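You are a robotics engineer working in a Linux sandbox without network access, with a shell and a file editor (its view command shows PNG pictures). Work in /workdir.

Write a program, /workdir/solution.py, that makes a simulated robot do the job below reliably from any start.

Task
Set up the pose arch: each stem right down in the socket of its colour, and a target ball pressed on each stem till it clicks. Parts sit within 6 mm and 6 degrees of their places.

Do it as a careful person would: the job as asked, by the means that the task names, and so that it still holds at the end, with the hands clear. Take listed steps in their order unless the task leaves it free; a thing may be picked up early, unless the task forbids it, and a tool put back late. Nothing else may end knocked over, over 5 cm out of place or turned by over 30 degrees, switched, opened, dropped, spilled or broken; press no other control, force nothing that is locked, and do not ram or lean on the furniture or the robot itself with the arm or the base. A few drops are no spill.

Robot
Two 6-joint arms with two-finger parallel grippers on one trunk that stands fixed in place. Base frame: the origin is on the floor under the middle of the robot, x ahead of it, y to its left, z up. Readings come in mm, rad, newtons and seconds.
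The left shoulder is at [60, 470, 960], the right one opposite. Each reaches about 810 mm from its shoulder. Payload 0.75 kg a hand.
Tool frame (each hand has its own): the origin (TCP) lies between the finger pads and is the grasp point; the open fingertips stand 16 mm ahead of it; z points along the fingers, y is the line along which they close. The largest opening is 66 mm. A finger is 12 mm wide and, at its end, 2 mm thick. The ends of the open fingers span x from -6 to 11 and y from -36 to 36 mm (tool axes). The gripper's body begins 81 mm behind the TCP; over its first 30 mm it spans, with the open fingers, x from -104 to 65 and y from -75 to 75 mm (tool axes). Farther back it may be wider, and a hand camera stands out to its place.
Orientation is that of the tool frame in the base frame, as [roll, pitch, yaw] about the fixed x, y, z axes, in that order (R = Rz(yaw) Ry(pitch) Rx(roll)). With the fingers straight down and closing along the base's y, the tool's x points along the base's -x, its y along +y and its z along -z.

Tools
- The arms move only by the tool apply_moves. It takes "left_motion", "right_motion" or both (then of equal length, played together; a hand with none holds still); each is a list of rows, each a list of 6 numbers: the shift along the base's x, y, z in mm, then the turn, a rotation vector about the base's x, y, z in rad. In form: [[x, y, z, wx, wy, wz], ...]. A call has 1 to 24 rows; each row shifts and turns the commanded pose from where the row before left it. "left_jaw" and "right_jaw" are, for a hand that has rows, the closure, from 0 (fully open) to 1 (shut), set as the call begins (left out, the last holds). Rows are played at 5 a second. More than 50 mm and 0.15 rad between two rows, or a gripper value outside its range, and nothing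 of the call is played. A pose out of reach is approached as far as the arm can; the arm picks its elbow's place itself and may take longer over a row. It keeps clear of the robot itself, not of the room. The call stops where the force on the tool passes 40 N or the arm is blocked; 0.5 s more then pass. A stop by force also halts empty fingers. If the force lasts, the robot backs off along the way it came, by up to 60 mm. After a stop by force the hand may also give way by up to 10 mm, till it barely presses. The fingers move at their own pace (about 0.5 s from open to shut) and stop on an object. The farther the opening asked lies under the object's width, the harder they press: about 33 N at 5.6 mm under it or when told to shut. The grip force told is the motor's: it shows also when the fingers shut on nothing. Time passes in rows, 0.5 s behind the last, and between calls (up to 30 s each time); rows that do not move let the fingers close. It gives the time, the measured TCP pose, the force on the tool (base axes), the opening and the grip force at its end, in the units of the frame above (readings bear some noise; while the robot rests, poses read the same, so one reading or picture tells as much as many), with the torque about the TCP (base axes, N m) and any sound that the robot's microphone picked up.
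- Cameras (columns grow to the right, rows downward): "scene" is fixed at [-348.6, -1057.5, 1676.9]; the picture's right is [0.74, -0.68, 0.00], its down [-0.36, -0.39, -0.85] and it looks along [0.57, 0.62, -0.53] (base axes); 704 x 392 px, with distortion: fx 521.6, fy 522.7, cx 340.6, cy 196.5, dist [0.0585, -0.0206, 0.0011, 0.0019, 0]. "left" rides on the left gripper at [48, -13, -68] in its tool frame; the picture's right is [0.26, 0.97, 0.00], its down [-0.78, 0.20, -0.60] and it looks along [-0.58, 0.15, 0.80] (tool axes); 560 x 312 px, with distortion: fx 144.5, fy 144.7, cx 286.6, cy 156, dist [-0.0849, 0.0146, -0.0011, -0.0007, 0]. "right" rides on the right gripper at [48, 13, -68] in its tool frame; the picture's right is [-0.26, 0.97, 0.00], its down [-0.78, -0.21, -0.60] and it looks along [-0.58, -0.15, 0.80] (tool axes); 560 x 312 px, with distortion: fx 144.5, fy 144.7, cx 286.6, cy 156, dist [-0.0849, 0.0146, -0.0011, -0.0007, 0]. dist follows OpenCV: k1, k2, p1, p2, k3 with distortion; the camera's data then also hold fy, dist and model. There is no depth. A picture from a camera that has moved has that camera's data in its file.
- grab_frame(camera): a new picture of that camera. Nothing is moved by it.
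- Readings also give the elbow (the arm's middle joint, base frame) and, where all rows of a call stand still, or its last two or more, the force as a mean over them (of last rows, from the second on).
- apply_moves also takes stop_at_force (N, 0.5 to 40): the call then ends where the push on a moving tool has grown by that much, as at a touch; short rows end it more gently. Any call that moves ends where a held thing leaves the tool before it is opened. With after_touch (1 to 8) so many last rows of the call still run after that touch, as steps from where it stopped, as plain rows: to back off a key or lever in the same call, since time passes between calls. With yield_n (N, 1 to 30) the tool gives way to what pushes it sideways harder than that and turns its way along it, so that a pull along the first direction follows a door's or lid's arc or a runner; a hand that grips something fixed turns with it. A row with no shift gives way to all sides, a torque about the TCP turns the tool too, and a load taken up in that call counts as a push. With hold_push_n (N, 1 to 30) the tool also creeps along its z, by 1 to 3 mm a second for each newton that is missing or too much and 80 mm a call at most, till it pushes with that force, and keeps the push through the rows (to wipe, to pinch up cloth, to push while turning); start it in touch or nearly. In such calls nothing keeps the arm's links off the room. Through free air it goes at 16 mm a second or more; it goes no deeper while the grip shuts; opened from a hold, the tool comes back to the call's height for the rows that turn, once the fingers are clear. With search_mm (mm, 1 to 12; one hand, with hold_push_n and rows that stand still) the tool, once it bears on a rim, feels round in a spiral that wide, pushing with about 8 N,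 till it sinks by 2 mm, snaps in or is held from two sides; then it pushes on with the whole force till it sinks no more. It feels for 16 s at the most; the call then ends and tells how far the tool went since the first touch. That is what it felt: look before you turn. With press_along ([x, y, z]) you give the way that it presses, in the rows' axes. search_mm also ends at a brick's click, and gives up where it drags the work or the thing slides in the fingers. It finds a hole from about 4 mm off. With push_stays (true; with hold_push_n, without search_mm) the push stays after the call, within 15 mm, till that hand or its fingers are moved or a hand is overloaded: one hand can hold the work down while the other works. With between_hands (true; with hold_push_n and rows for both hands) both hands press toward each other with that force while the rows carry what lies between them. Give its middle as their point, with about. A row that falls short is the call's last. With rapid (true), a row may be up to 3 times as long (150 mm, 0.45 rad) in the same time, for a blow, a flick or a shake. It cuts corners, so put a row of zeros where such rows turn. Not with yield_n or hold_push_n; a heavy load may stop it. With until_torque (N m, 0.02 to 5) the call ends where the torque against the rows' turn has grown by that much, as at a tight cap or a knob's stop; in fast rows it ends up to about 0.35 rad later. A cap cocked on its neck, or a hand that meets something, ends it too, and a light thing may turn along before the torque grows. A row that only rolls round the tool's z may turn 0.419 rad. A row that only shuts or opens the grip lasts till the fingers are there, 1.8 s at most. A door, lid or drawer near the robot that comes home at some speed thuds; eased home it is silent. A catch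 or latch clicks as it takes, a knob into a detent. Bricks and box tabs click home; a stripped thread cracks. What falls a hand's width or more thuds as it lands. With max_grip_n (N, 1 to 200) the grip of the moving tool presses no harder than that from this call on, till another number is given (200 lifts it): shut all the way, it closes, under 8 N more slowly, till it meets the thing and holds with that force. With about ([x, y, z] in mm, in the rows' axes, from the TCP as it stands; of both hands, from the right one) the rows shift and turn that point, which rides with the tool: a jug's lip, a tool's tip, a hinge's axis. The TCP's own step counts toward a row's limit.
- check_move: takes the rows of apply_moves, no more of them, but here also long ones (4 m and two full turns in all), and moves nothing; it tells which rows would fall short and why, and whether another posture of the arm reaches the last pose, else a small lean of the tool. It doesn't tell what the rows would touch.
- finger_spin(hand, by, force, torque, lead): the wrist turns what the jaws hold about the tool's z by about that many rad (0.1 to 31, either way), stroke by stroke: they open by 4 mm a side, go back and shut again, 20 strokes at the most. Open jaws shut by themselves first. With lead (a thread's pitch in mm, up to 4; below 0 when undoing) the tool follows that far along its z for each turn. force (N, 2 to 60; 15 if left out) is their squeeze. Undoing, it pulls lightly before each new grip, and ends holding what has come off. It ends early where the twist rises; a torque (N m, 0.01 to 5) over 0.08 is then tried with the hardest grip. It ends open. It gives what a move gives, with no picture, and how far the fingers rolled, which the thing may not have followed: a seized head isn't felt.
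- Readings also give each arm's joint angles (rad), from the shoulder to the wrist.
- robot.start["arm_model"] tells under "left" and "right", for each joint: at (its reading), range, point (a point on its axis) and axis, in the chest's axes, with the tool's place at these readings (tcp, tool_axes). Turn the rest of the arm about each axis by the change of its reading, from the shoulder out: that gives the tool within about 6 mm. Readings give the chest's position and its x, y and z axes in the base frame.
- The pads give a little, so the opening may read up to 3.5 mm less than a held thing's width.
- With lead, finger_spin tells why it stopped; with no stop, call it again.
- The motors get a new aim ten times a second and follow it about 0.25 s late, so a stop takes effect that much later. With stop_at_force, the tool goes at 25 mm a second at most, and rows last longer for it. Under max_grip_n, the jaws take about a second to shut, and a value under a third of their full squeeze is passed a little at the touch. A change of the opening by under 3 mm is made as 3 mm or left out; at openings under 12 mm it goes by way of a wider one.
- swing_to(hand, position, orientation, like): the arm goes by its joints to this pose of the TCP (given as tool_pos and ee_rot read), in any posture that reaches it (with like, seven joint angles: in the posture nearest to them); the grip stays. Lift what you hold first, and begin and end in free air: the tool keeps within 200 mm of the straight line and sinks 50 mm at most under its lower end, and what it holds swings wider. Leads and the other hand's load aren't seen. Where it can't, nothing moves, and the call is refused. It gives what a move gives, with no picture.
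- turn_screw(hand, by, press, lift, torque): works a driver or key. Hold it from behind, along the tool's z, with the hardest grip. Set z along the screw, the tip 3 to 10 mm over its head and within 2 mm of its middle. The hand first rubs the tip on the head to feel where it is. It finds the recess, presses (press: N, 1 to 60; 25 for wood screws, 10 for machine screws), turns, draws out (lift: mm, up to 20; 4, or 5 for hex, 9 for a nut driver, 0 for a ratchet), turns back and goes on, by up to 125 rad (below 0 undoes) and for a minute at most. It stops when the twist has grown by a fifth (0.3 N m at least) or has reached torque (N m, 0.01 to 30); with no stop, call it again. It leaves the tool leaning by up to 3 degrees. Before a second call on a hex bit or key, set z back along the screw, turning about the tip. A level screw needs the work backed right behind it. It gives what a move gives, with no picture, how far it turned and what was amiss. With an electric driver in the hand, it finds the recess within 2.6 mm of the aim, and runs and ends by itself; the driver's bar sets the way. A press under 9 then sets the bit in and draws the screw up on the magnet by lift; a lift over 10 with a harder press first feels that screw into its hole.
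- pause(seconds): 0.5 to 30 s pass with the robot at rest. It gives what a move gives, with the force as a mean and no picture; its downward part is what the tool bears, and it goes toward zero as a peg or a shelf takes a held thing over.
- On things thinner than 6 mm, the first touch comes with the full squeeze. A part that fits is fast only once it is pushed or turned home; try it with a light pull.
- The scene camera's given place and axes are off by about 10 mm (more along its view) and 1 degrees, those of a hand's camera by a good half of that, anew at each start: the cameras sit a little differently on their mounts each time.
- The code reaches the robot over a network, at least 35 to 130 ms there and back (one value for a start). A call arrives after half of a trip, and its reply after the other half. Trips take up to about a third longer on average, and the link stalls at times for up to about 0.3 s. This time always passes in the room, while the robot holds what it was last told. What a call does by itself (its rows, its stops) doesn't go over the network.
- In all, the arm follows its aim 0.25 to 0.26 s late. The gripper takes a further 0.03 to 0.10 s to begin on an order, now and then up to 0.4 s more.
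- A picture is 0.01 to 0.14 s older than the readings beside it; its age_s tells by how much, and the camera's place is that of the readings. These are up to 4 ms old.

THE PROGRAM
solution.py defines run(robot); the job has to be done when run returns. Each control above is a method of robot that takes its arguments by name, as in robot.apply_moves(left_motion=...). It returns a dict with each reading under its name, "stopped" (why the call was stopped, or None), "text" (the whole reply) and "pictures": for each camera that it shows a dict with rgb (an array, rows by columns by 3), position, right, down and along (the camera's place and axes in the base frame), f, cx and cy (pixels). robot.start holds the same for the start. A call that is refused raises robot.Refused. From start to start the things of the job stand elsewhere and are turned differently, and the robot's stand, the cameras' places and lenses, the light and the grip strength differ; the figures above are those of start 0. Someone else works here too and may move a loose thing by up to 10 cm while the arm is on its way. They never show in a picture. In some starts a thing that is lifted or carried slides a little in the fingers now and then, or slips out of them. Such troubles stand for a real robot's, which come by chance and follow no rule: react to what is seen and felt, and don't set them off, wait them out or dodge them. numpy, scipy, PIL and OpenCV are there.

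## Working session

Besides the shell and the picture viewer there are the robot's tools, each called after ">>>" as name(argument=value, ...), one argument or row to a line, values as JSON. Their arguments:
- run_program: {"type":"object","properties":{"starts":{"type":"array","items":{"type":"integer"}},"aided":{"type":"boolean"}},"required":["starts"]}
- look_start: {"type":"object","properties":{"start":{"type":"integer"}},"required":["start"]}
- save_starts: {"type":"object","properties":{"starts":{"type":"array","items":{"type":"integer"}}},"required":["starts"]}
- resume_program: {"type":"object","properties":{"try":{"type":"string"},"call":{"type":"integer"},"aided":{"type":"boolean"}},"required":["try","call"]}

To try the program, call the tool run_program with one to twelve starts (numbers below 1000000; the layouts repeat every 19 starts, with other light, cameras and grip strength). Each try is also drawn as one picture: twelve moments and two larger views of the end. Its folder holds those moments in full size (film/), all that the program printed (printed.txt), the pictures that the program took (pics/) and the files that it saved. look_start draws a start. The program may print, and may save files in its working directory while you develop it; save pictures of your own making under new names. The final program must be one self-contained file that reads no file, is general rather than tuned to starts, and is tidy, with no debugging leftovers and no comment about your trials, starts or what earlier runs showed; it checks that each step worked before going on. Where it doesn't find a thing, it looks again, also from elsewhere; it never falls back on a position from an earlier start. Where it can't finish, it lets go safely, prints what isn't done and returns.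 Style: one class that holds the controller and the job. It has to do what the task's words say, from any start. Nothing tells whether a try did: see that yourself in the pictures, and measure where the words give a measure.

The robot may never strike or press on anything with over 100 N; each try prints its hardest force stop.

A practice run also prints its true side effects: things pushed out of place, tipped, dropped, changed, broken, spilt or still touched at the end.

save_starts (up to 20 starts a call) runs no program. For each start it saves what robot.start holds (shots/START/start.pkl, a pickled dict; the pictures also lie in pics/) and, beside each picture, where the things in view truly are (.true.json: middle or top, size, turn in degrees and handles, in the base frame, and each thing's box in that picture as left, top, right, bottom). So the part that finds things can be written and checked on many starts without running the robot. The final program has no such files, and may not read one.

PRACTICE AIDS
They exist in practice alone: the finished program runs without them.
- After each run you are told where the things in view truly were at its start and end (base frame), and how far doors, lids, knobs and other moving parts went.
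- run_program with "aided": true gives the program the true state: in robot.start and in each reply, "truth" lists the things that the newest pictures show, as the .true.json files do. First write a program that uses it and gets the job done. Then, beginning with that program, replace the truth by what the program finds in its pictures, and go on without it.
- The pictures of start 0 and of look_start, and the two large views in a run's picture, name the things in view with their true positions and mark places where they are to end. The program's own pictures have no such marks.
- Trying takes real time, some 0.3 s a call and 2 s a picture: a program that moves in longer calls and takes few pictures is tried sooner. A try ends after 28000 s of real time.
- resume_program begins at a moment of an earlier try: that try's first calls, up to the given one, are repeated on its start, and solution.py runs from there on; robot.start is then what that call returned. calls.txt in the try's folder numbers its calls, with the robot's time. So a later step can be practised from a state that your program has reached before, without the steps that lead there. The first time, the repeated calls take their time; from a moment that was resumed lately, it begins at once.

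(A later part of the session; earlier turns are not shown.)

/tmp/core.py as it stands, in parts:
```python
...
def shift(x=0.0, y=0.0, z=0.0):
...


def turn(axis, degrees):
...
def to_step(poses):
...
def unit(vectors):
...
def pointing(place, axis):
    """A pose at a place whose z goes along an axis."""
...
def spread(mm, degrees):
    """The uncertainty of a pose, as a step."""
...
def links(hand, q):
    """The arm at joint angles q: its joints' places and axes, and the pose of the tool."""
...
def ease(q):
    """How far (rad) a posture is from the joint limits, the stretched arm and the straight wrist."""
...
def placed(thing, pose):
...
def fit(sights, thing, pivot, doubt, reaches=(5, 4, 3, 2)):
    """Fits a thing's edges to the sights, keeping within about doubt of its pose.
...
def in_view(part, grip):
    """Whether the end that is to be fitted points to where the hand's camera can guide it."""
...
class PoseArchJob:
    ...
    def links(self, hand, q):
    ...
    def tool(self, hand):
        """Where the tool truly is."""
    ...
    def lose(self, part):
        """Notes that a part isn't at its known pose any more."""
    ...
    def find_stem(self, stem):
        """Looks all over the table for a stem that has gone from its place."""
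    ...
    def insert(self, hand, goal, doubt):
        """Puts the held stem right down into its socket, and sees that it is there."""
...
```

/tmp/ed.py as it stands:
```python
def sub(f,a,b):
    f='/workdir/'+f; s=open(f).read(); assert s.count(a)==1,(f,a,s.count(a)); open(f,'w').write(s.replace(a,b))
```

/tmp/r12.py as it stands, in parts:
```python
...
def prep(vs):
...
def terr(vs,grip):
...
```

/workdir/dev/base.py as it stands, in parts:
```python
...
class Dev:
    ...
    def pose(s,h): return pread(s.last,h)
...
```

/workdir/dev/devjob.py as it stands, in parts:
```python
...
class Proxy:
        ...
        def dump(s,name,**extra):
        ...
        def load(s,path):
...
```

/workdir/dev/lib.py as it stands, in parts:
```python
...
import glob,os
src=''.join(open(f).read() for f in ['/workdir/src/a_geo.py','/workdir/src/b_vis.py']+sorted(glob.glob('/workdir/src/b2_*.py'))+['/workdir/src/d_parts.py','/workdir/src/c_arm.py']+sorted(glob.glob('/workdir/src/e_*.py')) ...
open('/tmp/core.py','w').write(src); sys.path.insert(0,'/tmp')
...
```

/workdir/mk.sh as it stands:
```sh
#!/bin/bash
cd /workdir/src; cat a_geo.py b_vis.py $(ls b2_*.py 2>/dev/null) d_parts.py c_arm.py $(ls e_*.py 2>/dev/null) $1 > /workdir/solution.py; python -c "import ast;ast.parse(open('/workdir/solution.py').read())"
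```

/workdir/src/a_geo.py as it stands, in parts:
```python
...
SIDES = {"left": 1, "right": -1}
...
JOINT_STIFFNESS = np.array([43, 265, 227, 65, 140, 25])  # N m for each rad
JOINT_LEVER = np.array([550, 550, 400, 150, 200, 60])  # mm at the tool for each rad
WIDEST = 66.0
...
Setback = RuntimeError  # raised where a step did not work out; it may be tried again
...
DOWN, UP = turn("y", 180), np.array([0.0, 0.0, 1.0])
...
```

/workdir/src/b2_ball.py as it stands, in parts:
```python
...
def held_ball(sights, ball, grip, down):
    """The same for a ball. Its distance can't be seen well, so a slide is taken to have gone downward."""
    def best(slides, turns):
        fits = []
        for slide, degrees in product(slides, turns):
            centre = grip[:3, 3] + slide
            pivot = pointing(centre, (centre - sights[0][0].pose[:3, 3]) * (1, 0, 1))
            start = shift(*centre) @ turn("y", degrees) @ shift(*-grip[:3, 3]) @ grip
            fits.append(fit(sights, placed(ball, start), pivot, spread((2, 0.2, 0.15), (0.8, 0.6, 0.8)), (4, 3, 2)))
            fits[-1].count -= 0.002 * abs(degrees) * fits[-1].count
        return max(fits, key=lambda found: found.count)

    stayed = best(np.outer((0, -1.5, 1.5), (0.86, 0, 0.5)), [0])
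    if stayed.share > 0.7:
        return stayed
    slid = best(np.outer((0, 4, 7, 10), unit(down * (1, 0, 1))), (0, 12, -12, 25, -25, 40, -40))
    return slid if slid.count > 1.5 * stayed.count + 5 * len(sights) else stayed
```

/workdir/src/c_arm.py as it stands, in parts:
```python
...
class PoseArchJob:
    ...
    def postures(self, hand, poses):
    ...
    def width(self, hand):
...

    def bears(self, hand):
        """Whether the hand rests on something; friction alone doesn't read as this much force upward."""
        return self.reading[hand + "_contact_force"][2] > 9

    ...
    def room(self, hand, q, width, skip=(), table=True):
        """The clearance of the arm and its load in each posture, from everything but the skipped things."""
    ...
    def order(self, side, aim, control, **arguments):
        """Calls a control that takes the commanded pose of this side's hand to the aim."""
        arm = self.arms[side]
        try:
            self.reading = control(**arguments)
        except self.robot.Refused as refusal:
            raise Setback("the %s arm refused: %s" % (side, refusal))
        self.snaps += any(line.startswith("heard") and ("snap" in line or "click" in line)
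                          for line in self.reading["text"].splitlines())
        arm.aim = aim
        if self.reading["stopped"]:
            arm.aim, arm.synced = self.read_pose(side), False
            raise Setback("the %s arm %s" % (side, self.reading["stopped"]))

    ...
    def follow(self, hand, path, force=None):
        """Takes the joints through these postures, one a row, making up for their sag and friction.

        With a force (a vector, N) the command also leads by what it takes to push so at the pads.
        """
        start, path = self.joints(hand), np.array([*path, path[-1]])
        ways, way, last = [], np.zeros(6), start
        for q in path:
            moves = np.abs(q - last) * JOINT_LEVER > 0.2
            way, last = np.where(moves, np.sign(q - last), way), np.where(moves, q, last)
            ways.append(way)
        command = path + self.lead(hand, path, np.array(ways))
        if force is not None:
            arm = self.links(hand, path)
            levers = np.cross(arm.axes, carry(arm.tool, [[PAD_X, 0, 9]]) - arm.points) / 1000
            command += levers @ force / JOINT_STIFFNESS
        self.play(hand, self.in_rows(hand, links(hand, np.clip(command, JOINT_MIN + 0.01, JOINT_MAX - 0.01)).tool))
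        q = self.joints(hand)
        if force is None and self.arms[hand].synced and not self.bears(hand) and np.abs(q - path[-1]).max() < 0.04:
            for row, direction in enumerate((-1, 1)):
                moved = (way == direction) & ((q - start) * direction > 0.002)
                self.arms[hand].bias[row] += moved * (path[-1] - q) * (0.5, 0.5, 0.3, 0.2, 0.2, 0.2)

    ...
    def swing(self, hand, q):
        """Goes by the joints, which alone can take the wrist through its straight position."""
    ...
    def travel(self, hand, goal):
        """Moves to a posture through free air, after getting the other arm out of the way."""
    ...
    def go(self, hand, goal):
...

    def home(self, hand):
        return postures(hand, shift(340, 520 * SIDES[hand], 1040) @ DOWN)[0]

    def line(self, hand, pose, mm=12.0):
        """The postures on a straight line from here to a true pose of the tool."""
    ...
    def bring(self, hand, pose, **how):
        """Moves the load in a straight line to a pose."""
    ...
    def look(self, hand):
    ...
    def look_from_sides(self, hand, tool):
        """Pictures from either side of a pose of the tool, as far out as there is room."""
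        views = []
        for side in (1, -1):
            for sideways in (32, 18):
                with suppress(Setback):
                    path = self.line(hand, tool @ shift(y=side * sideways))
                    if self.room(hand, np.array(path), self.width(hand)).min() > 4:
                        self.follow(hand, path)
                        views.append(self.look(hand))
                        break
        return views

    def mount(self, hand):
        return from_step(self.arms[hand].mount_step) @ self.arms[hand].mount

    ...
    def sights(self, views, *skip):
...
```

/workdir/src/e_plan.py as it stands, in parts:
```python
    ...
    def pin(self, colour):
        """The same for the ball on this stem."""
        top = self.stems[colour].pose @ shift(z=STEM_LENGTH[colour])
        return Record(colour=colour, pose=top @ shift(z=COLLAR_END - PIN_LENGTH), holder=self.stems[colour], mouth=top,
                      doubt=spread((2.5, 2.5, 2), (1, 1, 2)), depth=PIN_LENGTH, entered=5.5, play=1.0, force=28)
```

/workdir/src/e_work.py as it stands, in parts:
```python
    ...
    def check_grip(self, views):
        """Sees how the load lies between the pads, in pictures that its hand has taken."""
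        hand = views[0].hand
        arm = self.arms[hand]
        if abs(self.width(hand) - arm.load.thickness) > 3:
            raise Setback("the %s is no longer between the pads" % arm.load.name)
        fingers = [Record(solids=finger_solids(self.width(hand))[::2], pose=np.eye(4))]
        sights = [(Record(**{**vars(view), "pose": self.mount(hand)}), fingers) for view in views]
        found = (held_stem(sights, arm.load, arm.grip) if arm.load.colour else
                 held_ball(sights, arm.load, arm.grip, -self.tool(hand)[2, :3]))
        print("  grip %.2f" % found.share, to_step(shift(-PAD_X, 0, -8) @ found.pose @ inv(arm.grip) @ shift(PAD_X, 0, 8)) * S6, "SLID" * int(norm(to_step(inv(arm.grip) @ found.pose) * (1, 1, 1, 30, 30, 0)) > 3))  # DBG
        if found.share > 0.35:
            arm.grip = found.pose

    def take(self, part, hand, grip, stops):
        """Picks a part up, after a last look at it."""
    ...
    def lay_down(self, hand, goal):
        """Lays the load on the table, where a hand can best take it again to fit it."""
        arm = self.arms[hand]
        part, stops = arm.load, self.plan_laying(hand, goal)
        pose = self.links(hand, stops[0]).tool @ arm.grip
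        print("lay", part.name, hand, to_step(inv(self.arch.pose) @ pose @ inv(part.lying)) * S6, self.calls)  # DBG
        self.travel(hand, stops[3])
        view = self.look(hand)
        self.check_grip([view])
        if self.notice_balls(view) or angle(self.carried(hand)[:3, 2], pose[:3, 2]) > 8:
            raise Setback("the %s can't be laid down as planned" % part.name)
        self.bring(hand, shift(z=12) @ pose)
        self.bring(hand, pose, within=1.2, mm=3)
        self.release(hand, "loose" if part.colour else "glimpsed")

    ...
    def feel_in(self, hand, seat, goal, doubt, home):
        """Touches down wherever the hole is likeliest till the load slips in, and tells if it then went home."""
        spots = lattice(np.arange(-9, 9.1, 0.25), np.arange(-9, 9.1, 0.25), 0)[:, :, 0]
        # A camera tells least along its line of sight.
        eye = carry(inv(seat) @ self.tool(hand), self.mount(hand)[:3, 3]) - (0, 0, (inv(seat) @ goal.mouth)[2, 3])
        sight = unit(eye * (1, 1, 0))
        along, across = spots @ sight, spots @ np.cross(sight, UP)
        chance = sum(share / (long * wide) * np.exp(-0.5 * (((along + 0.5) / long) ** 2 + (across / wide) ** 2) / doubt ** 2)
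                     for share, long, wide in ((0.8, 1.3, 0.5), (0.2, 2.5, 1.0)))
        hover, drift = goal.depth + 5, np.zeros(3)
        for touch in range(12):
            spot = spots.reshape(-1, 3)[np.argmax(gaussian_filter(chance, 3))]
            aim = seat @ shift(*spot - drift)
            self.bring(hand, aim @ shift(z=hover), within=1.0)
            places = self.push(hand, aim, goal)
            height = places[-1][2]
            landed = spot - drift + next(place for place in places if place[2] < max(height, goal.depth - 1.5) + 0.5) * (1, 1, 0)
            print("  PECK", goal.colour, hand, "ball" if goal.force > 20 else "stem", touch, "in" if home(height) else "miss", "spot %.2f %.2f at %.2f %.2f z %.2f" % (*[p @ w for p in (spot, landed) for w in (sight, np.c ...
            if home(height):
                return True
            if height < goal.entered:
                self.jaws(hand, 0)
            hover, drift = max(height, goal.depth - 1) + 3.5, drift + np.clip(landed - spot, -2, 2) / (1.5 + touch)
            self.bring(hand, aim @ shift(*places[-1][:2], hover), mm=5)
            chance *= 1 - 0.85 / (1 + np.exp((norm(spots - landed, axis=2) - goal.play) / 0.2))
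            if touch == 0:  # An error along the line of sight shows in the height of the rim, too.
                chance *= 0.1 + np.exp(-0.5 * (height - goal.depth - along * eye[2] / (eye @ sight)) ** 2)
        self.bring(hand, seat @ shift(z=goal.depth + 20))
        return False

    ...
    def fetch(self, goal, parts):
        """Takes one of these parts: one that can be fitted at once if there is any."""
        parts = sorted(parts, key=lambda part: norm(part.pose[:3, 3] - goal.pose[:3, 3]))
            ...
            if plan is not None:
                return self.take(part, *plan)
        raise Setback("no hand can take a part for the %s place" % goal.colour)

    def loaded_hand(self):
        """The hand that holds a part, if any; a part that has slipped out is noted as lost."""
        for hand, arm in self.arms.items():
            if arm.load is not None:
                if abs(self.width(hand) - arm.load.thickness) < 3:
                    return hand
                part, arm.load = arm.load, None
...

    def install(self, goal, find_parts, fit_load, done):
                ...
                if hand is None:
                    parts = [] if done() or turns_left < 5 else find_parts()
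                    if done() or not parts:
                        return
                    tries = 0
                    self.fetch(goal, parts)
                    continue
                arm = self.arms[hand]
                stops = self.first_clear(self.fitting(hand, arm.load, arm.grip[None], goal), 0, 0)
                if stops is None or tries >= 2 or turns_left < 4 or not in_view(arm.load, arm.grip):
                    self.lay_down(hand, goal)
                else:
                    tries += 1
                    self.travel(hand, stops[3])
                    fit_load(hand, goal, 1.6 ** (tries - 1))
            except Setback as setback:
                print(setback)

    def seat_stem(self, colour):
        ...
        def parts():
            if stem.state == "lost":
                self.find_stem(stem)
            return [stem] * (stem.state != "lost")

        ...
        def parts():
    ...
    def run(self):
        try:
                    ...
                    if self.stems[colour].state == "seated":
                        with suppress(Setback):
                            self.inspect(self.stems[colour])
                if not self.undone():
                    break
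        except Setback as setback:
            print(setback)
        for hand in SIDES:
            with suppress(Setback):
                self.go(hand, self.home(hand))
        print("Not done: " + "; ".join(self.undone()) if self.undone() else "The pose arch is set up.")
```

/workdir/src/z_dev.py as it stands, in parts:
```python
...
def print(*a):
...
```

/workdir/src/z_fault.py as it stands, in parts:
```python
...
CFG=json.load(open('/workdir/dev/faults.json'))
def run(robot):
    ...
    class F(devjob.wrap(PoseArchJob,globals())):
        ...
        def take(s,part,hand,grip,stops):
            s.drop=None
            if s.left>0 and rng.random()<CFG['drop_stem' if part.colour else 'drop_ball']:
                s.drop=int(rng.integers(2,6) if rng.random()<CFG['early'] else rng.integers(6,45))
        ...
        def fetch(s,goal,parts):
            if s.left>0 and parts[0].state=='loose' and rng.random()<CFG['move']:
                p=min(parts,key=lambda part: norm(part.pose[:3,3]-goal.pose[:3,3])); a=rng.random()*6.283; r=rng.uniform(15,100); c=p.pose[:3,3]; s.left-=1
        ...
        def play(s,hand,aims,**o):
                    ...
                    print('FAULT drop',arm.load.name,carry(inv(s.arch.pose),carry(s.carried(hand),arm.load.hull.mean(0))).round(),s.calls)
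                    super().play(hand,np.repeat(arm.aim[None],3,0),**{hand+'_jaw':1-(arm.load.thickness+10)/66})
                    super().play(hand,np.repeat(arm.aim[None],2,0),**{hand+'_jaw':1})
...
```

View /workdir/v/a.png

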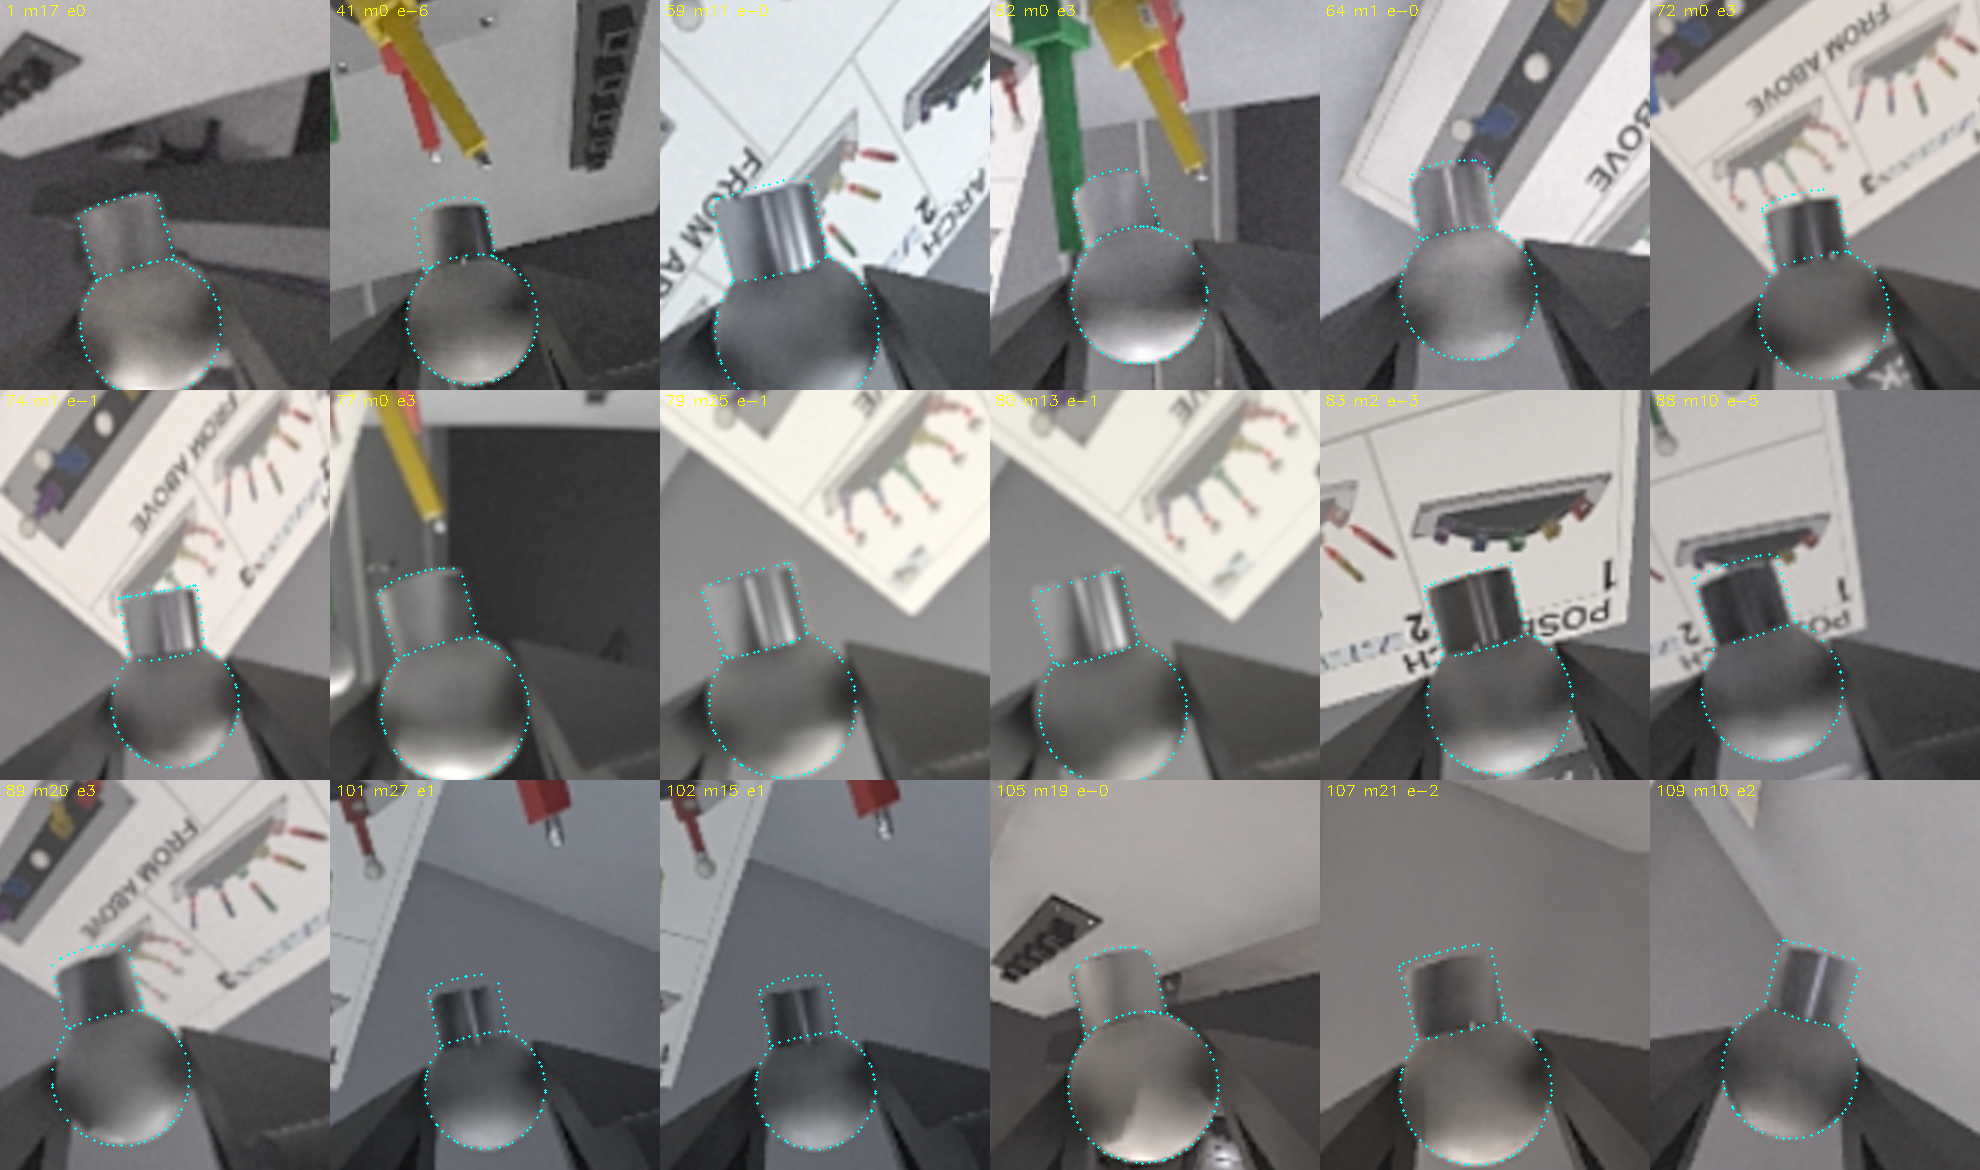

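```bash
cd /workdir && cat > /tmp/r13.py <<'E'
import sys; sys.path.insert(0,'/tmp')
from r12 import *
def cands(S,grip,sig):
    out=[]
    for s,degrees,skew in product((0,-1.5,1.5),(0,-6,6),(0,-6,6)):
        slide=s*np.array((0.86,0,0.5)); centre=grip[:3,3]+slide
        pivot=pointing(centre,(centre-S[0][0].pose[:3,3])*(1,0,1))
        start=pivot@turn('y',degrees)@turn('z',skew)@inv(pivot)@shift(*slide)@grip
        f=fit(S,placed(ball,start),pivot,spread((2,0.2,0.15),(0.8,sig,0.8)),(4,3,2))
        out.append((s,degrees,skew,f.count,f.share,f.pose,f.met))
    return out
sig=float(sys.argv[1]); R=[]
for run,vs,n in D:
    S,g,down=prep(vs); c=cands(S,g,sig); R.append((terr(vs,g),[(x[:5]+(terr(vs,x[5]),to_step(x[5]@inv(g))[4]*57.3,x[6][1])) for x in c]))
pickle.dump(R,open('/tmp/c%s.pkl'%sys.argv[1],'wb'))
E
(time python3 /tmp/r13.py 0.6 & python3 /tmp/r13.py 2; wait) 2>&1 | grep real
cat > /tmp/r14.py <<'E'
import pickle,numpy as np
for s in ('0.6','2'):
    R=pickle.load(open('/tmp/c%s.pkl'%s,'rb'))
    e0=np.array([r[0] for r in R]); print(s,'before',np.sqrt((e0**2).mean()).round(2),(abs(e0)>2.8).sum())
    for pd in (1,0.02,0.012,0.008,0.004,0):
        e=[];t=[]
        for _,c in R:
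            c=np.array(c); k=np.argmax(c[:,3]*(1-pd*abs(c[:,1])-0.01*abs(c[:,2]))); e.append(c[k,5]); t.append(c[k,6])
        e=np.array(e); print('  pen',pd,np.sqrt((e**2).mean()).round(2),(abs(e)>2.8).sum(),'turn mean %.1f sd %.1f'%(np.mean(t),np.std(t)),[ (k,round(e[k]),round(t[k])) for k in (41,72,88,89,101,107,116)])
E
python3 /tmp/r14.py
```

```text
real	1m1.901s
0.6 before 1.87 13
  pen 1 1.42 8 turn mean 0.0 sd 0.6 [(41, -6, 0), (72, 3, 0), (88, -5, -1), (89, 3, 0), (101, 1, 0), (107, -2, -1), (116, 5, 0)]
  pen 0.02 1.48 9 turn mean 0.2 sd 1.6 [(41, -6, 0), (72, 3, 0), (88, -5, -1), (89, 3, 0), (101, 1, 0), (107, -2, -1), (116, 5, 0)]
  pen 0.012 1.62 10 turn mean 0.3 sd 2.5 [(41, -6, 0), (72, 3, 0), (88, -1, -5), (89, 3, 0), (101, 1, 0), (107, -2, -1), (116, 5, 0)]
  pen 0.008 1.83 13 turn mean 0.4 sd 2.8 [(41, -6, 0), (72, 3, 0), (88, -1, -5), (89, 3, 0), (101, 1, 0), (107, -2, -1), (116, 5, 0)]
  pen 0.004 1.92 14 turn mean 0.5 sd 3.4 [(41, -6, 0), (72, 3, 0), (88, -1, -5), (89, 6, -6), (101, 1, 0), (107, -2, -1), (116, 5, 0)]
  pen 0 2.18 20 turn mean 0.4 sd 3.9 [(41, -6, 0), (72, 3, 0), (88, -1, -5), (89, 6, -6), (101, 3, -6), (107, -2, -1), (116, 5, 0)]
2 before 1.87 13
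  pen 1 1.67 12 turn mean 0.4 sd 2.6 [(41, -6, 0), (72, 3, 0), (88, -2, 3), (89, 4, -4), (101, 0, 3), (107, -1, -4), (116, 7, -2)]
  pen 0.02 1.66 10 turn mean 0.3 sd 2.8 [(41, -6, 0), (72, 3, 0), (88, -2, 3), (89, 4, -4), (101, 0, 3), (107, -1, -4), (116, 7, -2)]
  pen 0.012 1.58 12 turn mean 0.3 sd 3.1 [(41, 3, -10), (72, 3, 0), (88, -3, -3), (89, 4, -4), (101, 0, 3), (107, -1, -4), (116, 7, -2)]
  pen 0.008 1.64 13 turn mean 0.2 sd 3.3 [(41, 3, -10), (72, 3, 0), (88, -3, -3), (89, 4, -4), (101, 0, 3), (107, -2, 3), (116, 7, -2)]
  pen 0.004 1.8 14 turn mean 0.1 sd 3.7 [(41, 3, -10), (72, 3, 0), (88, -3, -3), (89, 4, -4), (101, 0, 3), (107, -2, 3), (116, 7, -2)]
  pen 0 1.94 17 turn mean 0.2 sd 3.9 [(41, 3, -10), (72, 3, 0), (88, -3, -3), (89, 4, -4), (101, 0, 3), (107, -2, 3), (116, 7, -2)]
```

```bash
cd /workdir && python3 - <<'E'
import pickle,glob,numpy as np
P=np.array([np.r_[d['left_tool_pos'],d['right_tool_pos']] for d in (pickle.load(open(f,'rb')) for f in glob.glob('shots/*/start.pkl'))]); print(len(P),P.min(0),P.max(0))
E
cat > /tmp/e4.py <<'E'
import sys,re; sys.path.insert(0,'/tmp')
from ed import sub
sub('src/b2_ball.py','''    def best(slides, turns):
        fits = []
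        for slide, degrees in product(slides, turns):
            centre = grip[:3, 3] + slide
            pivot = pointing(centre, (centre - sights[0][0].pose[:3, 3]) * (1, 0, 1))
            start = shift(*centre) @ turn("y", degrees) @ shift(*-grip[:3, 3]) @ grip
''','''    def best(slides, turns, skews):
        fits = []
        for slide, degrees, skew in product(slides, turns, skews):
            centre = grip[:3, 3] + slide
            pivot = pointing(centre, (centre - sights[0][0].pose[:3, 3]) * (1, 0, 1))
            start = pivot @ turn("y", degrees) @ turn("z", skew) @ inv(pivot) @ shift(*slide) @ grip
''')
sub('src/b2_ball.py','fits[-1].count -= 0.002 * abs(degrees) * fits[-1].count','fits[-1].count *= 1 - 0.002 * abs(degrees) - 0.01 * abs(skew)')
sub('src/b2_ball.py','(0.86, 0, 0.5)), [0])','(0.86, 0, 0.5)), [0], (0, -6, 6))')
sub('src/b2_ball.py','(0, 12, -12, 25, -25, 40, -40))','(0, 12, -12, 25, -25, 40, -40), [0])')
sub('src/c_arm.py','            command += levers @ force / JOINT_STIFFNESS\n','            command += np.clip(levers @ force / JOINT_STIFFNESS, -JOINT_LEAD, JOINT_LEAD)\n')
sub('src/a_geo.py','JOINT_LEVER =','JOINT_LEAD = 0.11  # rad; with a command much farther ahead, the arm counts as blocked\nJOINT_LEVER =')
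sub('src/e_plan.py','play=1.0, force=28','play=1.0, force=24')
sub('src/e_work.py','''            self.bring(hand, aim @ shift(*places[-1][:2], hover), mm=5)
''','''            self.bring(hand, aim @ shift(*places[-1][:2], hover), mm=5)
            if not self.arms[hand].synced:
                break
''')
sub('src/c_arm.py','''                with suppress(Setback):
                    path = self.line(hand, tool @ shift(y=side * sideways))
                    if self.room(hand, np.array(path), self.width(hand)).min() > 4:
                        self.follow(hand, path)
                        views.append(self.look(hand))
                        break
''','''                try:
                    path = self.line(hand, tool @ shift(y=side * sideways))
                except Setback:
                    continue
                if self.room(hand, np.array(path), self.width(hand)).min() > 4:
                    self.follow(hand, path)
                    views.append(self.look(hand))
                    break
''')
sub('src/c_arm.py','''        if self.reading["stopped"]:
''','''        if self.reading["stopped"]:  # The commanded pose is then known only roughly, till the next swing.
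''')
sub('src/c_arm.py','''    def bears(self, hand):''','''    def holds_well(self, hand):
        return abs(self.width(hand) - self.arms[hand].load.thickness) < 3

    def bears(self, hand):''')
sub('src/e_work.py','''        if abs(self.width(hand) - arm.load.thickness) > 3:
            raise Setback("the %s is no longer between the pads" % arm.load.name)
''','''        if not self.holds_well(hand):
            raise Setback("the %s has slipped between the pads" % arm.load.name)
''')
sub('src/e_work.py','''        self.check_grip([view])
        if self.notice''','''        if self.holds_well(hand):
            self.check_grip([view])
        if self.notice''')
sub('src/e_work.py','                if abs(self.width(hand) - arm.load.thickness) < 3:\n','                if self.width(hand) > 3:\n')
sub('src/e_work.py','''                if stops is None or tries >= 2 or turns_left < 4 or not in_view(arm.load, arm.grip):
                    self.lay_down(hand, goal)
                else:
                    tries += 1
                    self.travel(hand, stops[3])
                    fit_load(hand, goal, 1.6 ** (tries - 1))
''','''                if stops is not None and tries < 2 and turns_left > 3 and self.holds_well(hand) and in_view(arm.load, arm.grip):
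                    tries += 1
                    self.travel(hand, stops[3])
                    fit_load(hand, goal, 1.6 ** (tries - 1))
                else:
                    self.lay_down(hand, goal)
''')
sub('src/e_work.py','''        """Takes one of these parts: one that can be fitted at once if there is any."""''','''        """Takes one of these parts, if possible one that can be fitted at once. Tells if a hand could get at any."""''')
sub('src/e_work.py','''                return self.take(part, *plan)
        raise Setback("no hand can take a part for the %s place" % goal.colour)
''','''                self.take(part, *plan)
                return True
        for part in parts:
            print("no hand can take the", part.name, "as it seems to lie")
            part.state = "glimpsed" if part.state == "loose" else part.state
        return False
''')
sub('src/e_work.py','''                    parts = [] if done() or turns_left < 5 else find_parts()
                    if done() or not parts:
                        return
                    tries = 0
                    self.fetch(goal, parts)
                    continue
''','''                    tries, parts = 0, [] if done() or turns_left < 5 else find_parts()
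                    if done() or not self.fetch(goal, parts):
                        return
                    continue
''')
sub('src/e_work.py','''            if stem.state == "lost":
                self.find_stem(stem)
''','''            if stem.state == "glimpsed":
                self.lose(stem)
            if stem.state == "lost":
                self.find_stem(stem)
''')
sub('src/e_work.py','''        for hand in SIDES:
            with suppress(Setback):
                self.go(hand, self.home(hand))
''','''        for hand in SIDES:
            with suppress(Setback):
                self.go(hand, self.home(hand, aside=700))
''')
sub('src/c_arm.py','''    def home(self, hand):
        return postures(hand, shift(340, 520 * SIDES[hand], 1040) @ DOWN)[0]''','''    def home(self, hand, aside=520):
        return postures(hand, shift(340, aside * SIDES[hand], 1040) @ DOWN)[0]''')
sub('src/z_fault.py','if s.left>0 and parts[0].state','if s.left>0 and parts and parts[0].state')
E
python3 /tmp/e4.py
```

```text
19 [ 274.8   83.8  987.7  260.8 -768.1  982.8] [ 456.   391.3 1099.1  414.6  -28.2 1101.4]
```

View /workdir/start0/pics/000_scene.png

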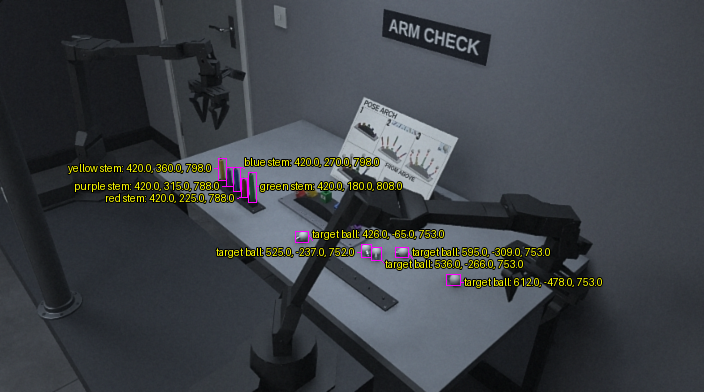

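```bash
cd /workdir && cat > /tmp/r15.py <<'E'
import sys; sys.path.insert(0,'/workdir/dev')
from lib import *
cam=np.array([-348.6,-1057.5,1676.9])
LAY=[(420,0),(370,-100),(370,0),(320,0),(420,-50),(370,50),(370,-50),(420,50),(470,100),(420,100),(470,0)]
P=np.array([(X+a,Y+b,c) for X,Y in LAY for a,b,c in ((140,-171,799),(140,-203,840),(122,-102,842),(140,131,799),(140,-20,868))],float)
R=[]
for x in range(240,460,40):
  for y in range(-820,-400,50):
    for z in (900,950,1000,1040,1100):
        q=postures('right',shift(x,y,z)@DOWN)[0]
        if not ease(q)>0.1: continue
        a=links('right',q); pts=np.vstack([np.linspace(a.points[1],a.points[2],15),np.linspace(a.points[2],a.points[3],15),np.linspace(a.points[3],a.tool[:3,3],10)])
        d=norm(np.cross(pts[None]-cam,unit(P-cam)[:,None]),axis=2).min(1)
        R.append(((d<42).sum(),x,y,z,q.round(2)))
for r in sorted(R,key=lambda r:r[0])[:8]: print(r)
print([r[0] for r in R if r[1:4] in((320,-520,1040),(360,-720,1040))])
E
python3 /tmp/r15.py; python3 - <<'E'
import pickle,glob,numpy as np
print(np.array([pickle.load(open(f,'rb'))['pictures']['scene']['position'] for f in glob.glob('/workdir/shots/*/start.pkl')]).round())
E
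```

```text
(np.int64(2), 440, -820, 900, array([-0.74,  0.63,  1.17,  0.  ,  1.34, -0.74]))
(np.int64(2), 440, -820, 1040, array([-0.74,  0.63,  0.69,  0.  ,  1.82, -0.74]))
(np.int64(6), 400, -820, 1100, array([-0.8 ,  0.57,  0.58,  0.  ,  1.98, -0.8 ]))
(np.int64(6), 440, -820, 950, array([-0.74,  0.59,  1.06,  0.  ,  1.49, -0.74]))
(np.int64(6), 440, -820, 1000, array([-0.74,  0.59,  0.89,  0.  ,  1.65, -0.74]))
(np.int64(7), 400, -820, 900, array([-0.8 ,  0.52,  1.35,  0.  ,  1.27, -0.8 ]))
(np.int64(10), 400, -820, 950, array([-0.8 ,  0.48,  1.25,  0.  ,  1.41, -0.8 ]))
(np.int64(10), 440, -770, 1100, array([-0.67,  0.54,  0.64,  0.  ,  1.96, -0.67]))
[np.int64(26), np.int64(31)]
[[ -233.   483.  1351.]
 [ -476.  -801.  2106.]
 [  383.  -675.  1377.]
 [  410.   545.  1653.]
 [  117.  -878.  1730.]
 [  164.  -770.  1409.]
 [  -55.   953.  2226.]
 [  352.  -647.  1520.]
 [  125.  -531.  1681.]
 [ -691.  1328.  2204.]
 [  298.   476.  1668.]
 [ -349. -1058.  1677.]
 [ -669.  1299.  2284.]
 [  211.  -701.  1369.]
 [  178.  -714.  1454.]
 [ -783.  1398.  2052.]
 [   58.   844.  1808.]
 [  -80.  -606.  1525.]
 [  138.  -782.  1418.]]
```

```bash
cd /workdir && cat > /tmp/e5.py <<'E'
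import sys,re; sys.path.insert(0,'/tmp')
from ed import sub
sub('src/e_work.py','self.home(hand, aside=700)','self.home(hand)')
sub('src/c_arm.py','''    def home(self, hand, aside=520):
        return postures(hand, shift(340, aside * SIDES[hand], 1040) @ DOWN)[0]''','''    def home(self, hand):
        return postures(hand, shift(340, 520 * SIDES[hand], 1040) @ DOWN)[0]''')
sub('src/z_fault.py',"np.repeat(arm.aim[None],3,0),**{hand+'_jaw':1-(arm.load.thickness+10)/66}","np.repeat(arm.aim[None],4,0),**{hand+'_jaw':1-(arm.load.thickness+14)/66}")
sub('src/z_fault.py',"and rng.random()<CFG['move']:","and not getattr(s,'was',0) and rng.random()<CFG['move']:\n                s.was=1")
sub('src/z_fault.py',"            s.drop=None\n            if s.left","            s.drop=None; s.was=0\n            if s.left")
E
python3 /tmp/e5.py; echo '{"most":3,"drop_stem":0.35,"drop_ball":0.15,"early":0.55,"move":0.08}' > dev/faults.json; ./mk.sh z_fault.py; python3 -c "import ast;ast.parse(open('solution.py').read())"
```

```text
(no output)
```

>>> run_program(
  starts=[381,383,389,392,386,394],
  aided=true,
)

```text
start 381: the program ran to its end; ended at 1203 s after 873 calls; force stops 0; side effects: none; picture: runs/033_start381/film.png
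truly, at the start (base frame, mm): red stem middle [370.0, 125.0, 788.0], turned -90.0 degrees; yellow stem middle [370.0, 260.0, 798.0], turned -90.0 degrees; green stem middle [370.0, 80.0, 808.0], turned -90.0 degrees; blue stem middle [370.0, 170.0, 798.0], turned -90.0 degrees; purple stem middle [370.0, 215.0, 788.0], turned -90.0 degrees; target ball middle [393.0, -146.0, 753.0], turned -114.0 degrees; target ball middle [418.0, -273.0, 753.0], turned 33.0 degrees; target ball middle [500.0, -433.0, 753.0], turned 110.0 degrees; target ball middle [435.0, -415.0, 753.0], turned -36.0 degrees; target ball middle [304.0, -364.0, 753.0], turned 152.0 degrees; leaflet middle [739.0, -161.0, 873.0], turned -96.0 degrees
truly, at the end (base frame, mm): red stem middle [511.0, 31.0, 799.0], turned -90.0 degrees; yellow stem middle [492.0, -38.0, 842.0], turned -90.0 degrees; green stem middle [510.0, -120.0, 868.0], turned -90.0 degrees; blue stem middle [492.0, -202.0, 842.0], turned 174.0 degrees; purple stem middle [510.0, -271.0, 799.0], turned -90.0 degrees; target ball middle [510.0, -120.0, 940.0], turned 174.0 degrees; target ball middle [471.0, -222.0, 897.0], turned -112.0 degrees; target ball middle [511.0, -303.0, 840.0], turned -179.0 degrees; target ball middle [512.0, 63.0, 840.0], turned -176.0 degrees; target ball middle [471.0, -18.0, 897.0], turned -146.0 degrees
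FAULT drop green stem [-140.  199.  107.] 57
FAULT stop
the green stem can't be laid down as planned
things near the green stem aren't where they were
FAULT drop yellow stem [-139.  380.  104.] 332
FAULT stop
FAULT moved ball 61 573
things near the ball aren't where they were
The pose arch is set up.
pecks [0, 0, 0, 0, 0, 0, 0, 3, 1, 2] misses 18 takes 16

start 383: the program ran to its end; ended at 428 s after 222 calls; force stops 0; side effects: arch yellow is still touched; picture: runs/033_start383/film.png
truly, at the start (base frame, mm): red stem middle [320.0, 225.0, 788.0], turned -90.0 degrees; yellow stem middle [320.0, 360.0, 798.0], turned -90.0 degrees; green stem middle [320.0, 180.0, 808.0], turned -90.0 degrees; blue stem middle [320.0, 270.0, 798.0], turned -90.0 degrees; purple stem middle [320.0, 315.0, 788.0], turned -90.0 degrees; target ball middle [349.0, -50.0, 753.0], turned 39.0 degrees; target ball middle [267.0, -123.0, 753.0], turned 82.0 degrees; target ball middle [300.0, -291.0, 759.0], turned -66.0 degrees; target ball middle [476.0, -307.0, 753.0], turned 151.0 degrees; target ball middle [357.0, -374.0, 753.0], turned 99.0 degrees; leaflet middle [708.0, -67.0, 873.0], turned -77.0 degrees
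truly, at the end (base frame, mm): red stem middle [320.0, 225.0, 788.0], turned -90.0 degrees; yellow stem middle [340.0, 517.0, 1026.0], turned -27.0 degrees; green stem middle [604.0, -103.0, 746.0], turned -166.0 degrees; blue stem middle [320.0, 270.0, 798.0], turned -90.0 degrees; purple stem middle [320.0, 316.0, 788.0], turned -90.0 degrees; target ball middle [349.0, -50.0, 753.0], turned 39.0 degrees; target ball middle [267.0, -123.0, 753.0], turned 82.0 degrees; target ball middle [300.0, -291.0, 759.0], turned -66.0 degrees; target ball middle [476.0, -307.0, 753.0], turned 151.0 degrees; target ball middle [357.0, -374.0, 753.0], turned 99.0 degrees
t arm has no clear way
the left arm has no clear way
the left arm has no clear way
the left arm has no clear way
the left arm has no clear way
the left arm has no clear way
the left arm has no clear way
the left arm has no clear way
the left arm has no clear way
the left arm has no clear way
the left arm has no clear way
the left arm has no clear way
the left arm has no clear way
the left arm has no clear way
the left arm has no clear way
the left arm has no clear way
the left arm has no clear way
the left arm has no clear way
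the left arm has no clear way
the left arm has no clear way
the left arm has no clear way
the left arm has no clear way
the left arm has no clear way
the left arm has no clear way
the left arm has no clear way
the left arm has no clear way
the left arm has no clear way
the left arm has no clear way
the left arm has no clear way
the left arm has no clear way
the left arm has no clear way
the left arm has no clear way
the left arm has no clear way
the left arm has no clear way
the left arm has no clear way
the left arm has no clear way
the left arm has no clear way
the left arm has no clear way
the left arm has no clear way
the left arm has no clear way
the left arm has no clear way
the left arm has no clear way
the left arm has no clear way
the left arm has no clear way
the left arm has no clear way
the left arm has no clear way
the left arm has no clear way
the left arm has no clear way
the left arm has no clear way
the left arm has no clear way
the left arm has no clear way
the left arm has no clear way
the left arm has no clear way
the left arm has no clear way
the left arm has no clear way
the left arm has no clear way
the left arm has no clear way
the left arm has no clear way
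the left arm has no clear way
the left arm has no clear way
the left arm has no clear way
the left arm has no clear way
the left arm has no clear way
the left arm has no clear way
the left arm has no clear way
the left arm has no clear way
the left arm has no clear way
the left arm has no clear way
the left arm has no clear way
the left arm has no clear way
the left arm has no clear way
the left arm has no clear way
the left arm has no clear way
the left arm has no clear way
the left arm has no clear way
the left arm has no clear way
the left arm has no clear way
the left arm has no clear way
the left arm has no clear way
Not done: the green stem isn't in its socket; the red stem isn't in its socket; the blue stem isn't in its soc
pecks [] misses 0 takes 4

start 389: the program ran to its end; ended at 1344 s after 912 calls; force stops 0; side effects: none; picture: runs/033_start389/film.png
truly, at the start (base frame, mm): red stem middle [470.0, 325.0, 788.0], turned -90.0 degrees; yellow stem middle [470.0, 460.0, 798.0], turned -90.0 degrees; green stem middle [470.0, 280.0, 808.0], turned -90.0 degrees; blue stem middle [470.0, 370.0, 798.0], turned -90.0 degrees; purple stem middle [470.0, 415.0, 788.0], turned -90.0 degrees; target ball middle [414.0, 65.0, 753.0], turned 44.0 degrees; target ball middle [403.0, -203.0, 753.0], turned 75.0 degrees; target ball middle [592.0, -231.0, 753.0], turned 6.0 degrees; target ball middle [452.0, -262.0, 759.0], turned -14.0 degrees; target ball middle [541.0, -358.0, 753.0], turned -91.0 degrees
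truly, at the end (base frame, mm): red stem middle [610.0, 231.0, 799.0], turned -1.0 degrees; yellow stem middle [592.0, 162.0, 842.0], turned -91.0 degrees; green stem middle [610.0, 80.0, 868.0], turned -90.0 degrees; blue stem middle [592.0, -2.0, 842.0], turned -6.0 degrees; purple stem middle [610.0, -71.0, 799.0], turned -1.0 degrees; target ball middle [610.0, 80.0, 940.0], turned 177.0 degrees; target ball middle [571.0, 182.0, 897.0], turned 79.0 degrees; target ball middle [571.0, -22.0, 897.0], turned -97.0 degrees; target ball middle [609.0, -103.0, 840.0], turned 164.0 degrees; target ball middle [611.0, 263.0, 840.0], turned 161.0 degrees
FAULT drop red stem [-140.  243.   93.] 150
FAULT stop
FAULT drop red stem [-174.  101.  213.] 183
FAULT stop
FAULT drop red stem [-214. -108.   40.] 251
FAULT stop
things near the blue stem aren't where they were
The pose arch is set up.
pecks [0, 1, 0, 0, 0, 0, 0, 0, 8, 9] misses 18 takes 19

start 392: the program ran to its end; ended at 1761 s after 1200 calls; force stops 0; side effects: none; picture: runs/033_start392/film.png
truly, at the start (base frame, mm): red stem middle [370.0, 175.0, 788.0], turned -90.0 degrees; yellow stem middle [370.0, 310.0, 798.0], turned -90.0 degrees; green stem middle [370.0, 130.0, 808.0], turned -90.0 degrees; blue stem middle [370.0, 220.0, 798.0], turned -90.0 degrees; purple stem middle [370.0, 265.0, 788.0], turned -90.0 degrees; target ball middle [524.0, -306.0, 753.0], turned 163.0 degrees; target ball middle [431.0, -336.0, 753.0], turned -99.0 degrees; target ball middle [279.0, -456.0, 753.0], turned 135.0 degrees; target ball middle [546.0, -468.0, 753.0], turned -147.0 degrees; target ball middle [575.0, -534.0, 753.0], turned 9.0 degrees
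truly, at the end (base frame, mm): red stem middle [510.0, 81.0, 799.0], turned 90.0 degrees; yellow stem middle [492.0, 12.0, 842.0], turned -174.0 degrees; green stem middle [510.0, -70.0, 868.0], turned -180.0 degrees; blue stem middle [492.0, -152.0, 842.0], turned -6.0 degrees; target ball middle [510.0, -70.0, 940.0], turned 160.0 degrees; target ball middle [471.0, -172.0, 897.0], turned 150.0 degrees; target ball middle [509.0, 113.0, 840.0], turned -62.0 degrees; target ball middle [471.0, 32.0, 897.0], turned -155.0 degrees
FAULT drop green stem [-139.  199.   99.] 55
FAULT stop
the green stem has slipped between the pads
the green stem lies otherwise than planned for
the green stem lies otherwise than planned for
the green stem lies otherwise than planned for
FAULT drop yellow stem [-128.  382.  134.] 154
FAULT stop
FAULT drop yellow stem [-72. 447.  26.] 186
FAULT stop
The pose arch is set up.
pecks [0, 0, 0, 3, 0, 4, 0, 7, 1, 1] misses 28 takes 27

start 386: the program ran to its end; ended at 2040 s after 1178 calls; force stops 0; side effects: none; picture: runs/033_start386/film.png
truly, at the start (base frame, mm): red stem middle [320.0, 225.0, 788.0], turned -90.0 degrees; yellow stem middle [320.0, 360.0, 798.0], turned -90.0 degrees; green stem middle [320.0, 180.0, 808.0], turned -90.0 degrees; blue stem middle [320.0, 270.0, 798.0], turned -90.0 degrees; purple stem middle [320.0, 315.0, 788.0], turned -90.0 degrees; target ball middle [269.0, -113.0, 753.0], turned -95.0 degrees; target ball middle [439.0, -255.0, 753.0], turned -30.0 degrees; target ball middle [475.0, -312.0, 753.0], turned 66.0 degrees; target ball middle [406.0, -391.0, 753.0], turned 154.0 degrees; target ball middle [275.0, -423.0, 753.0], turned 86.0 degrees
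truly, at the end (base frame, mm): red stem middle [460.0, 131.0, 799.0], turned 90.0 degrees; yellow stem middle [442.0, 62.0, 842.0], turned -90.0 degrees; green stem middle [639.0, 120.0, 746.0], turned 103.0 degrees; blue stem middle [442.0, -102.0, 842.0], turned 91.0 degrees; purple stem middle [460.0, -171.0, 799.0], turned 0.0 degrees; target ball middle [461.0, 163.0, 840.0], turned 111.0 degrees; target ball middle [421.0, -122.0, 897.0], turned -35.0 degrees; target ball middle [460.0, -203.0, 840.0], turned 172.0 degrees; target ball middle [422.0, 82.0, 897.0], turned -141.0 degrees; target ball middle [275.0, -423.0, 753.0], turned 86.0 degrees
FAULT drop green stem [ 16.  18. 184.] 61
FAULT stop
FAULT moved purple stem 80 256
things near the purple stem aren't where they were
FAULT drop purple stem [-133.  -70.   31.] 293
FAULT stop
the right arm has no clear way
the right arm has no clear way
the right arm has no clear way
the right arm has no clear way
the right arm has no clear way
the right arm has no clear way
the right arm has no clear way
the right arm has no clear way
the right arm has no clear way
the right arm has no clear way
the right arm has no clear way
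the right arm has no clear way
the right arm has no clear way
the right arm has no clear way
the right arm has no clear way
the right arm has no clear way
the right arm has no clear way
the right arm has no clear way
the ball lies otherwise than planned for
Not done: the green stem isn't in its socket; the green stem has no ball
pecks [0, 0, 4, 1, 0, 3, 1, 3] misses 12 takes 31

start 394: the program ran to its end; ended at 1272 s after 862 calls; force stops 0; side effects: none; picture: runs/033_start394/film.png
truly, at the start (base frame, mm): red stem middle [420.0, 275.0, 788.0], turned -90.0 degrees; yellow stem middle [420.0, 410.0, 798.0], turned -90.0 degrees; green stem middle [420.0, 230.0, 808.0], turned -90.0 degrees; blue stem middle [420.0, 320.0, 798.0], turned -90.0 degrees; purple stem middle [420.0, 365.0, 788.0], turned -90.0 degrees; target ball middle [426.0, -102.0, 754.0], turned 80.0 degrees; target ball middle [519.0, -192.0, 753.0], turned -76.0 degrees; target ball middle [337.0, -161.0, 753.0], turned -130.0 degrees; target ball middle [309.0, -343.0, 753.0], turned 173.0 degrees; target ball middle [348.0, -396.0, 753.0], turned -9.0 degrees
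truly, at the end (base frame, mm): red stem middle [560.0, 181.0, 799.0], turned -90.0 degrees; yellow stem middle [542.0, 112.0, 842.0], turned -90.0 degrees; green stem middle [560.0, 30.0, 868.0], turned -90.0 degrees; blue stem middle [542.0, -52.0, 842.0], turned -6.0 degrees; purple stem middle [560.0, -121.0, 799.0], turned 0.0 degrees; target ball middle [560.0, 30.0, 940.0], turned -165.0 degrees; target ball middle [521.0, -72.0, 897.0], turned -123.0 degrees; target ball middle [521.0, 132.0, 897.0], turned -130.0 degrees; target ball middle [560.0, 213.0, 840.0], turned -89.0 degrees; target ball middle [560.0, -153.0, 840.0], turned -178.0 degrees
FAULT drop red stem [-140.  244.   94.] 140
FAULT stop
FAULT drop red stem [-216.   69.   39.] 192
FAULT stop
the right arm stopped in row 5 (right hand): the held thing left the tool; the commanded pose is now the measu
the ball lies otherwise than planned for
FAULT drop ball [ -62. -211.  153.] 690
FAULT stop
the right arm has no clear way
the right arm has no clear way
the right arm has no clear way
the right arm has no clear way
the right arm has no clear way
the right arm has no clear way
the right arm has no clear way
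the right arm has no clear way
the right arm has no clear way
the right arm has no clear way
the right arm has no clear way
the right arm has no clear way
the right arm has no clear way
the right arm has no clear way
the right arm has no clear way
the right arm has no clear way
The pose arch is set up.
pecks [0, 0, 0, 0, 0, 1, 0, 2, 0, 4] misses 7 takes 36
```

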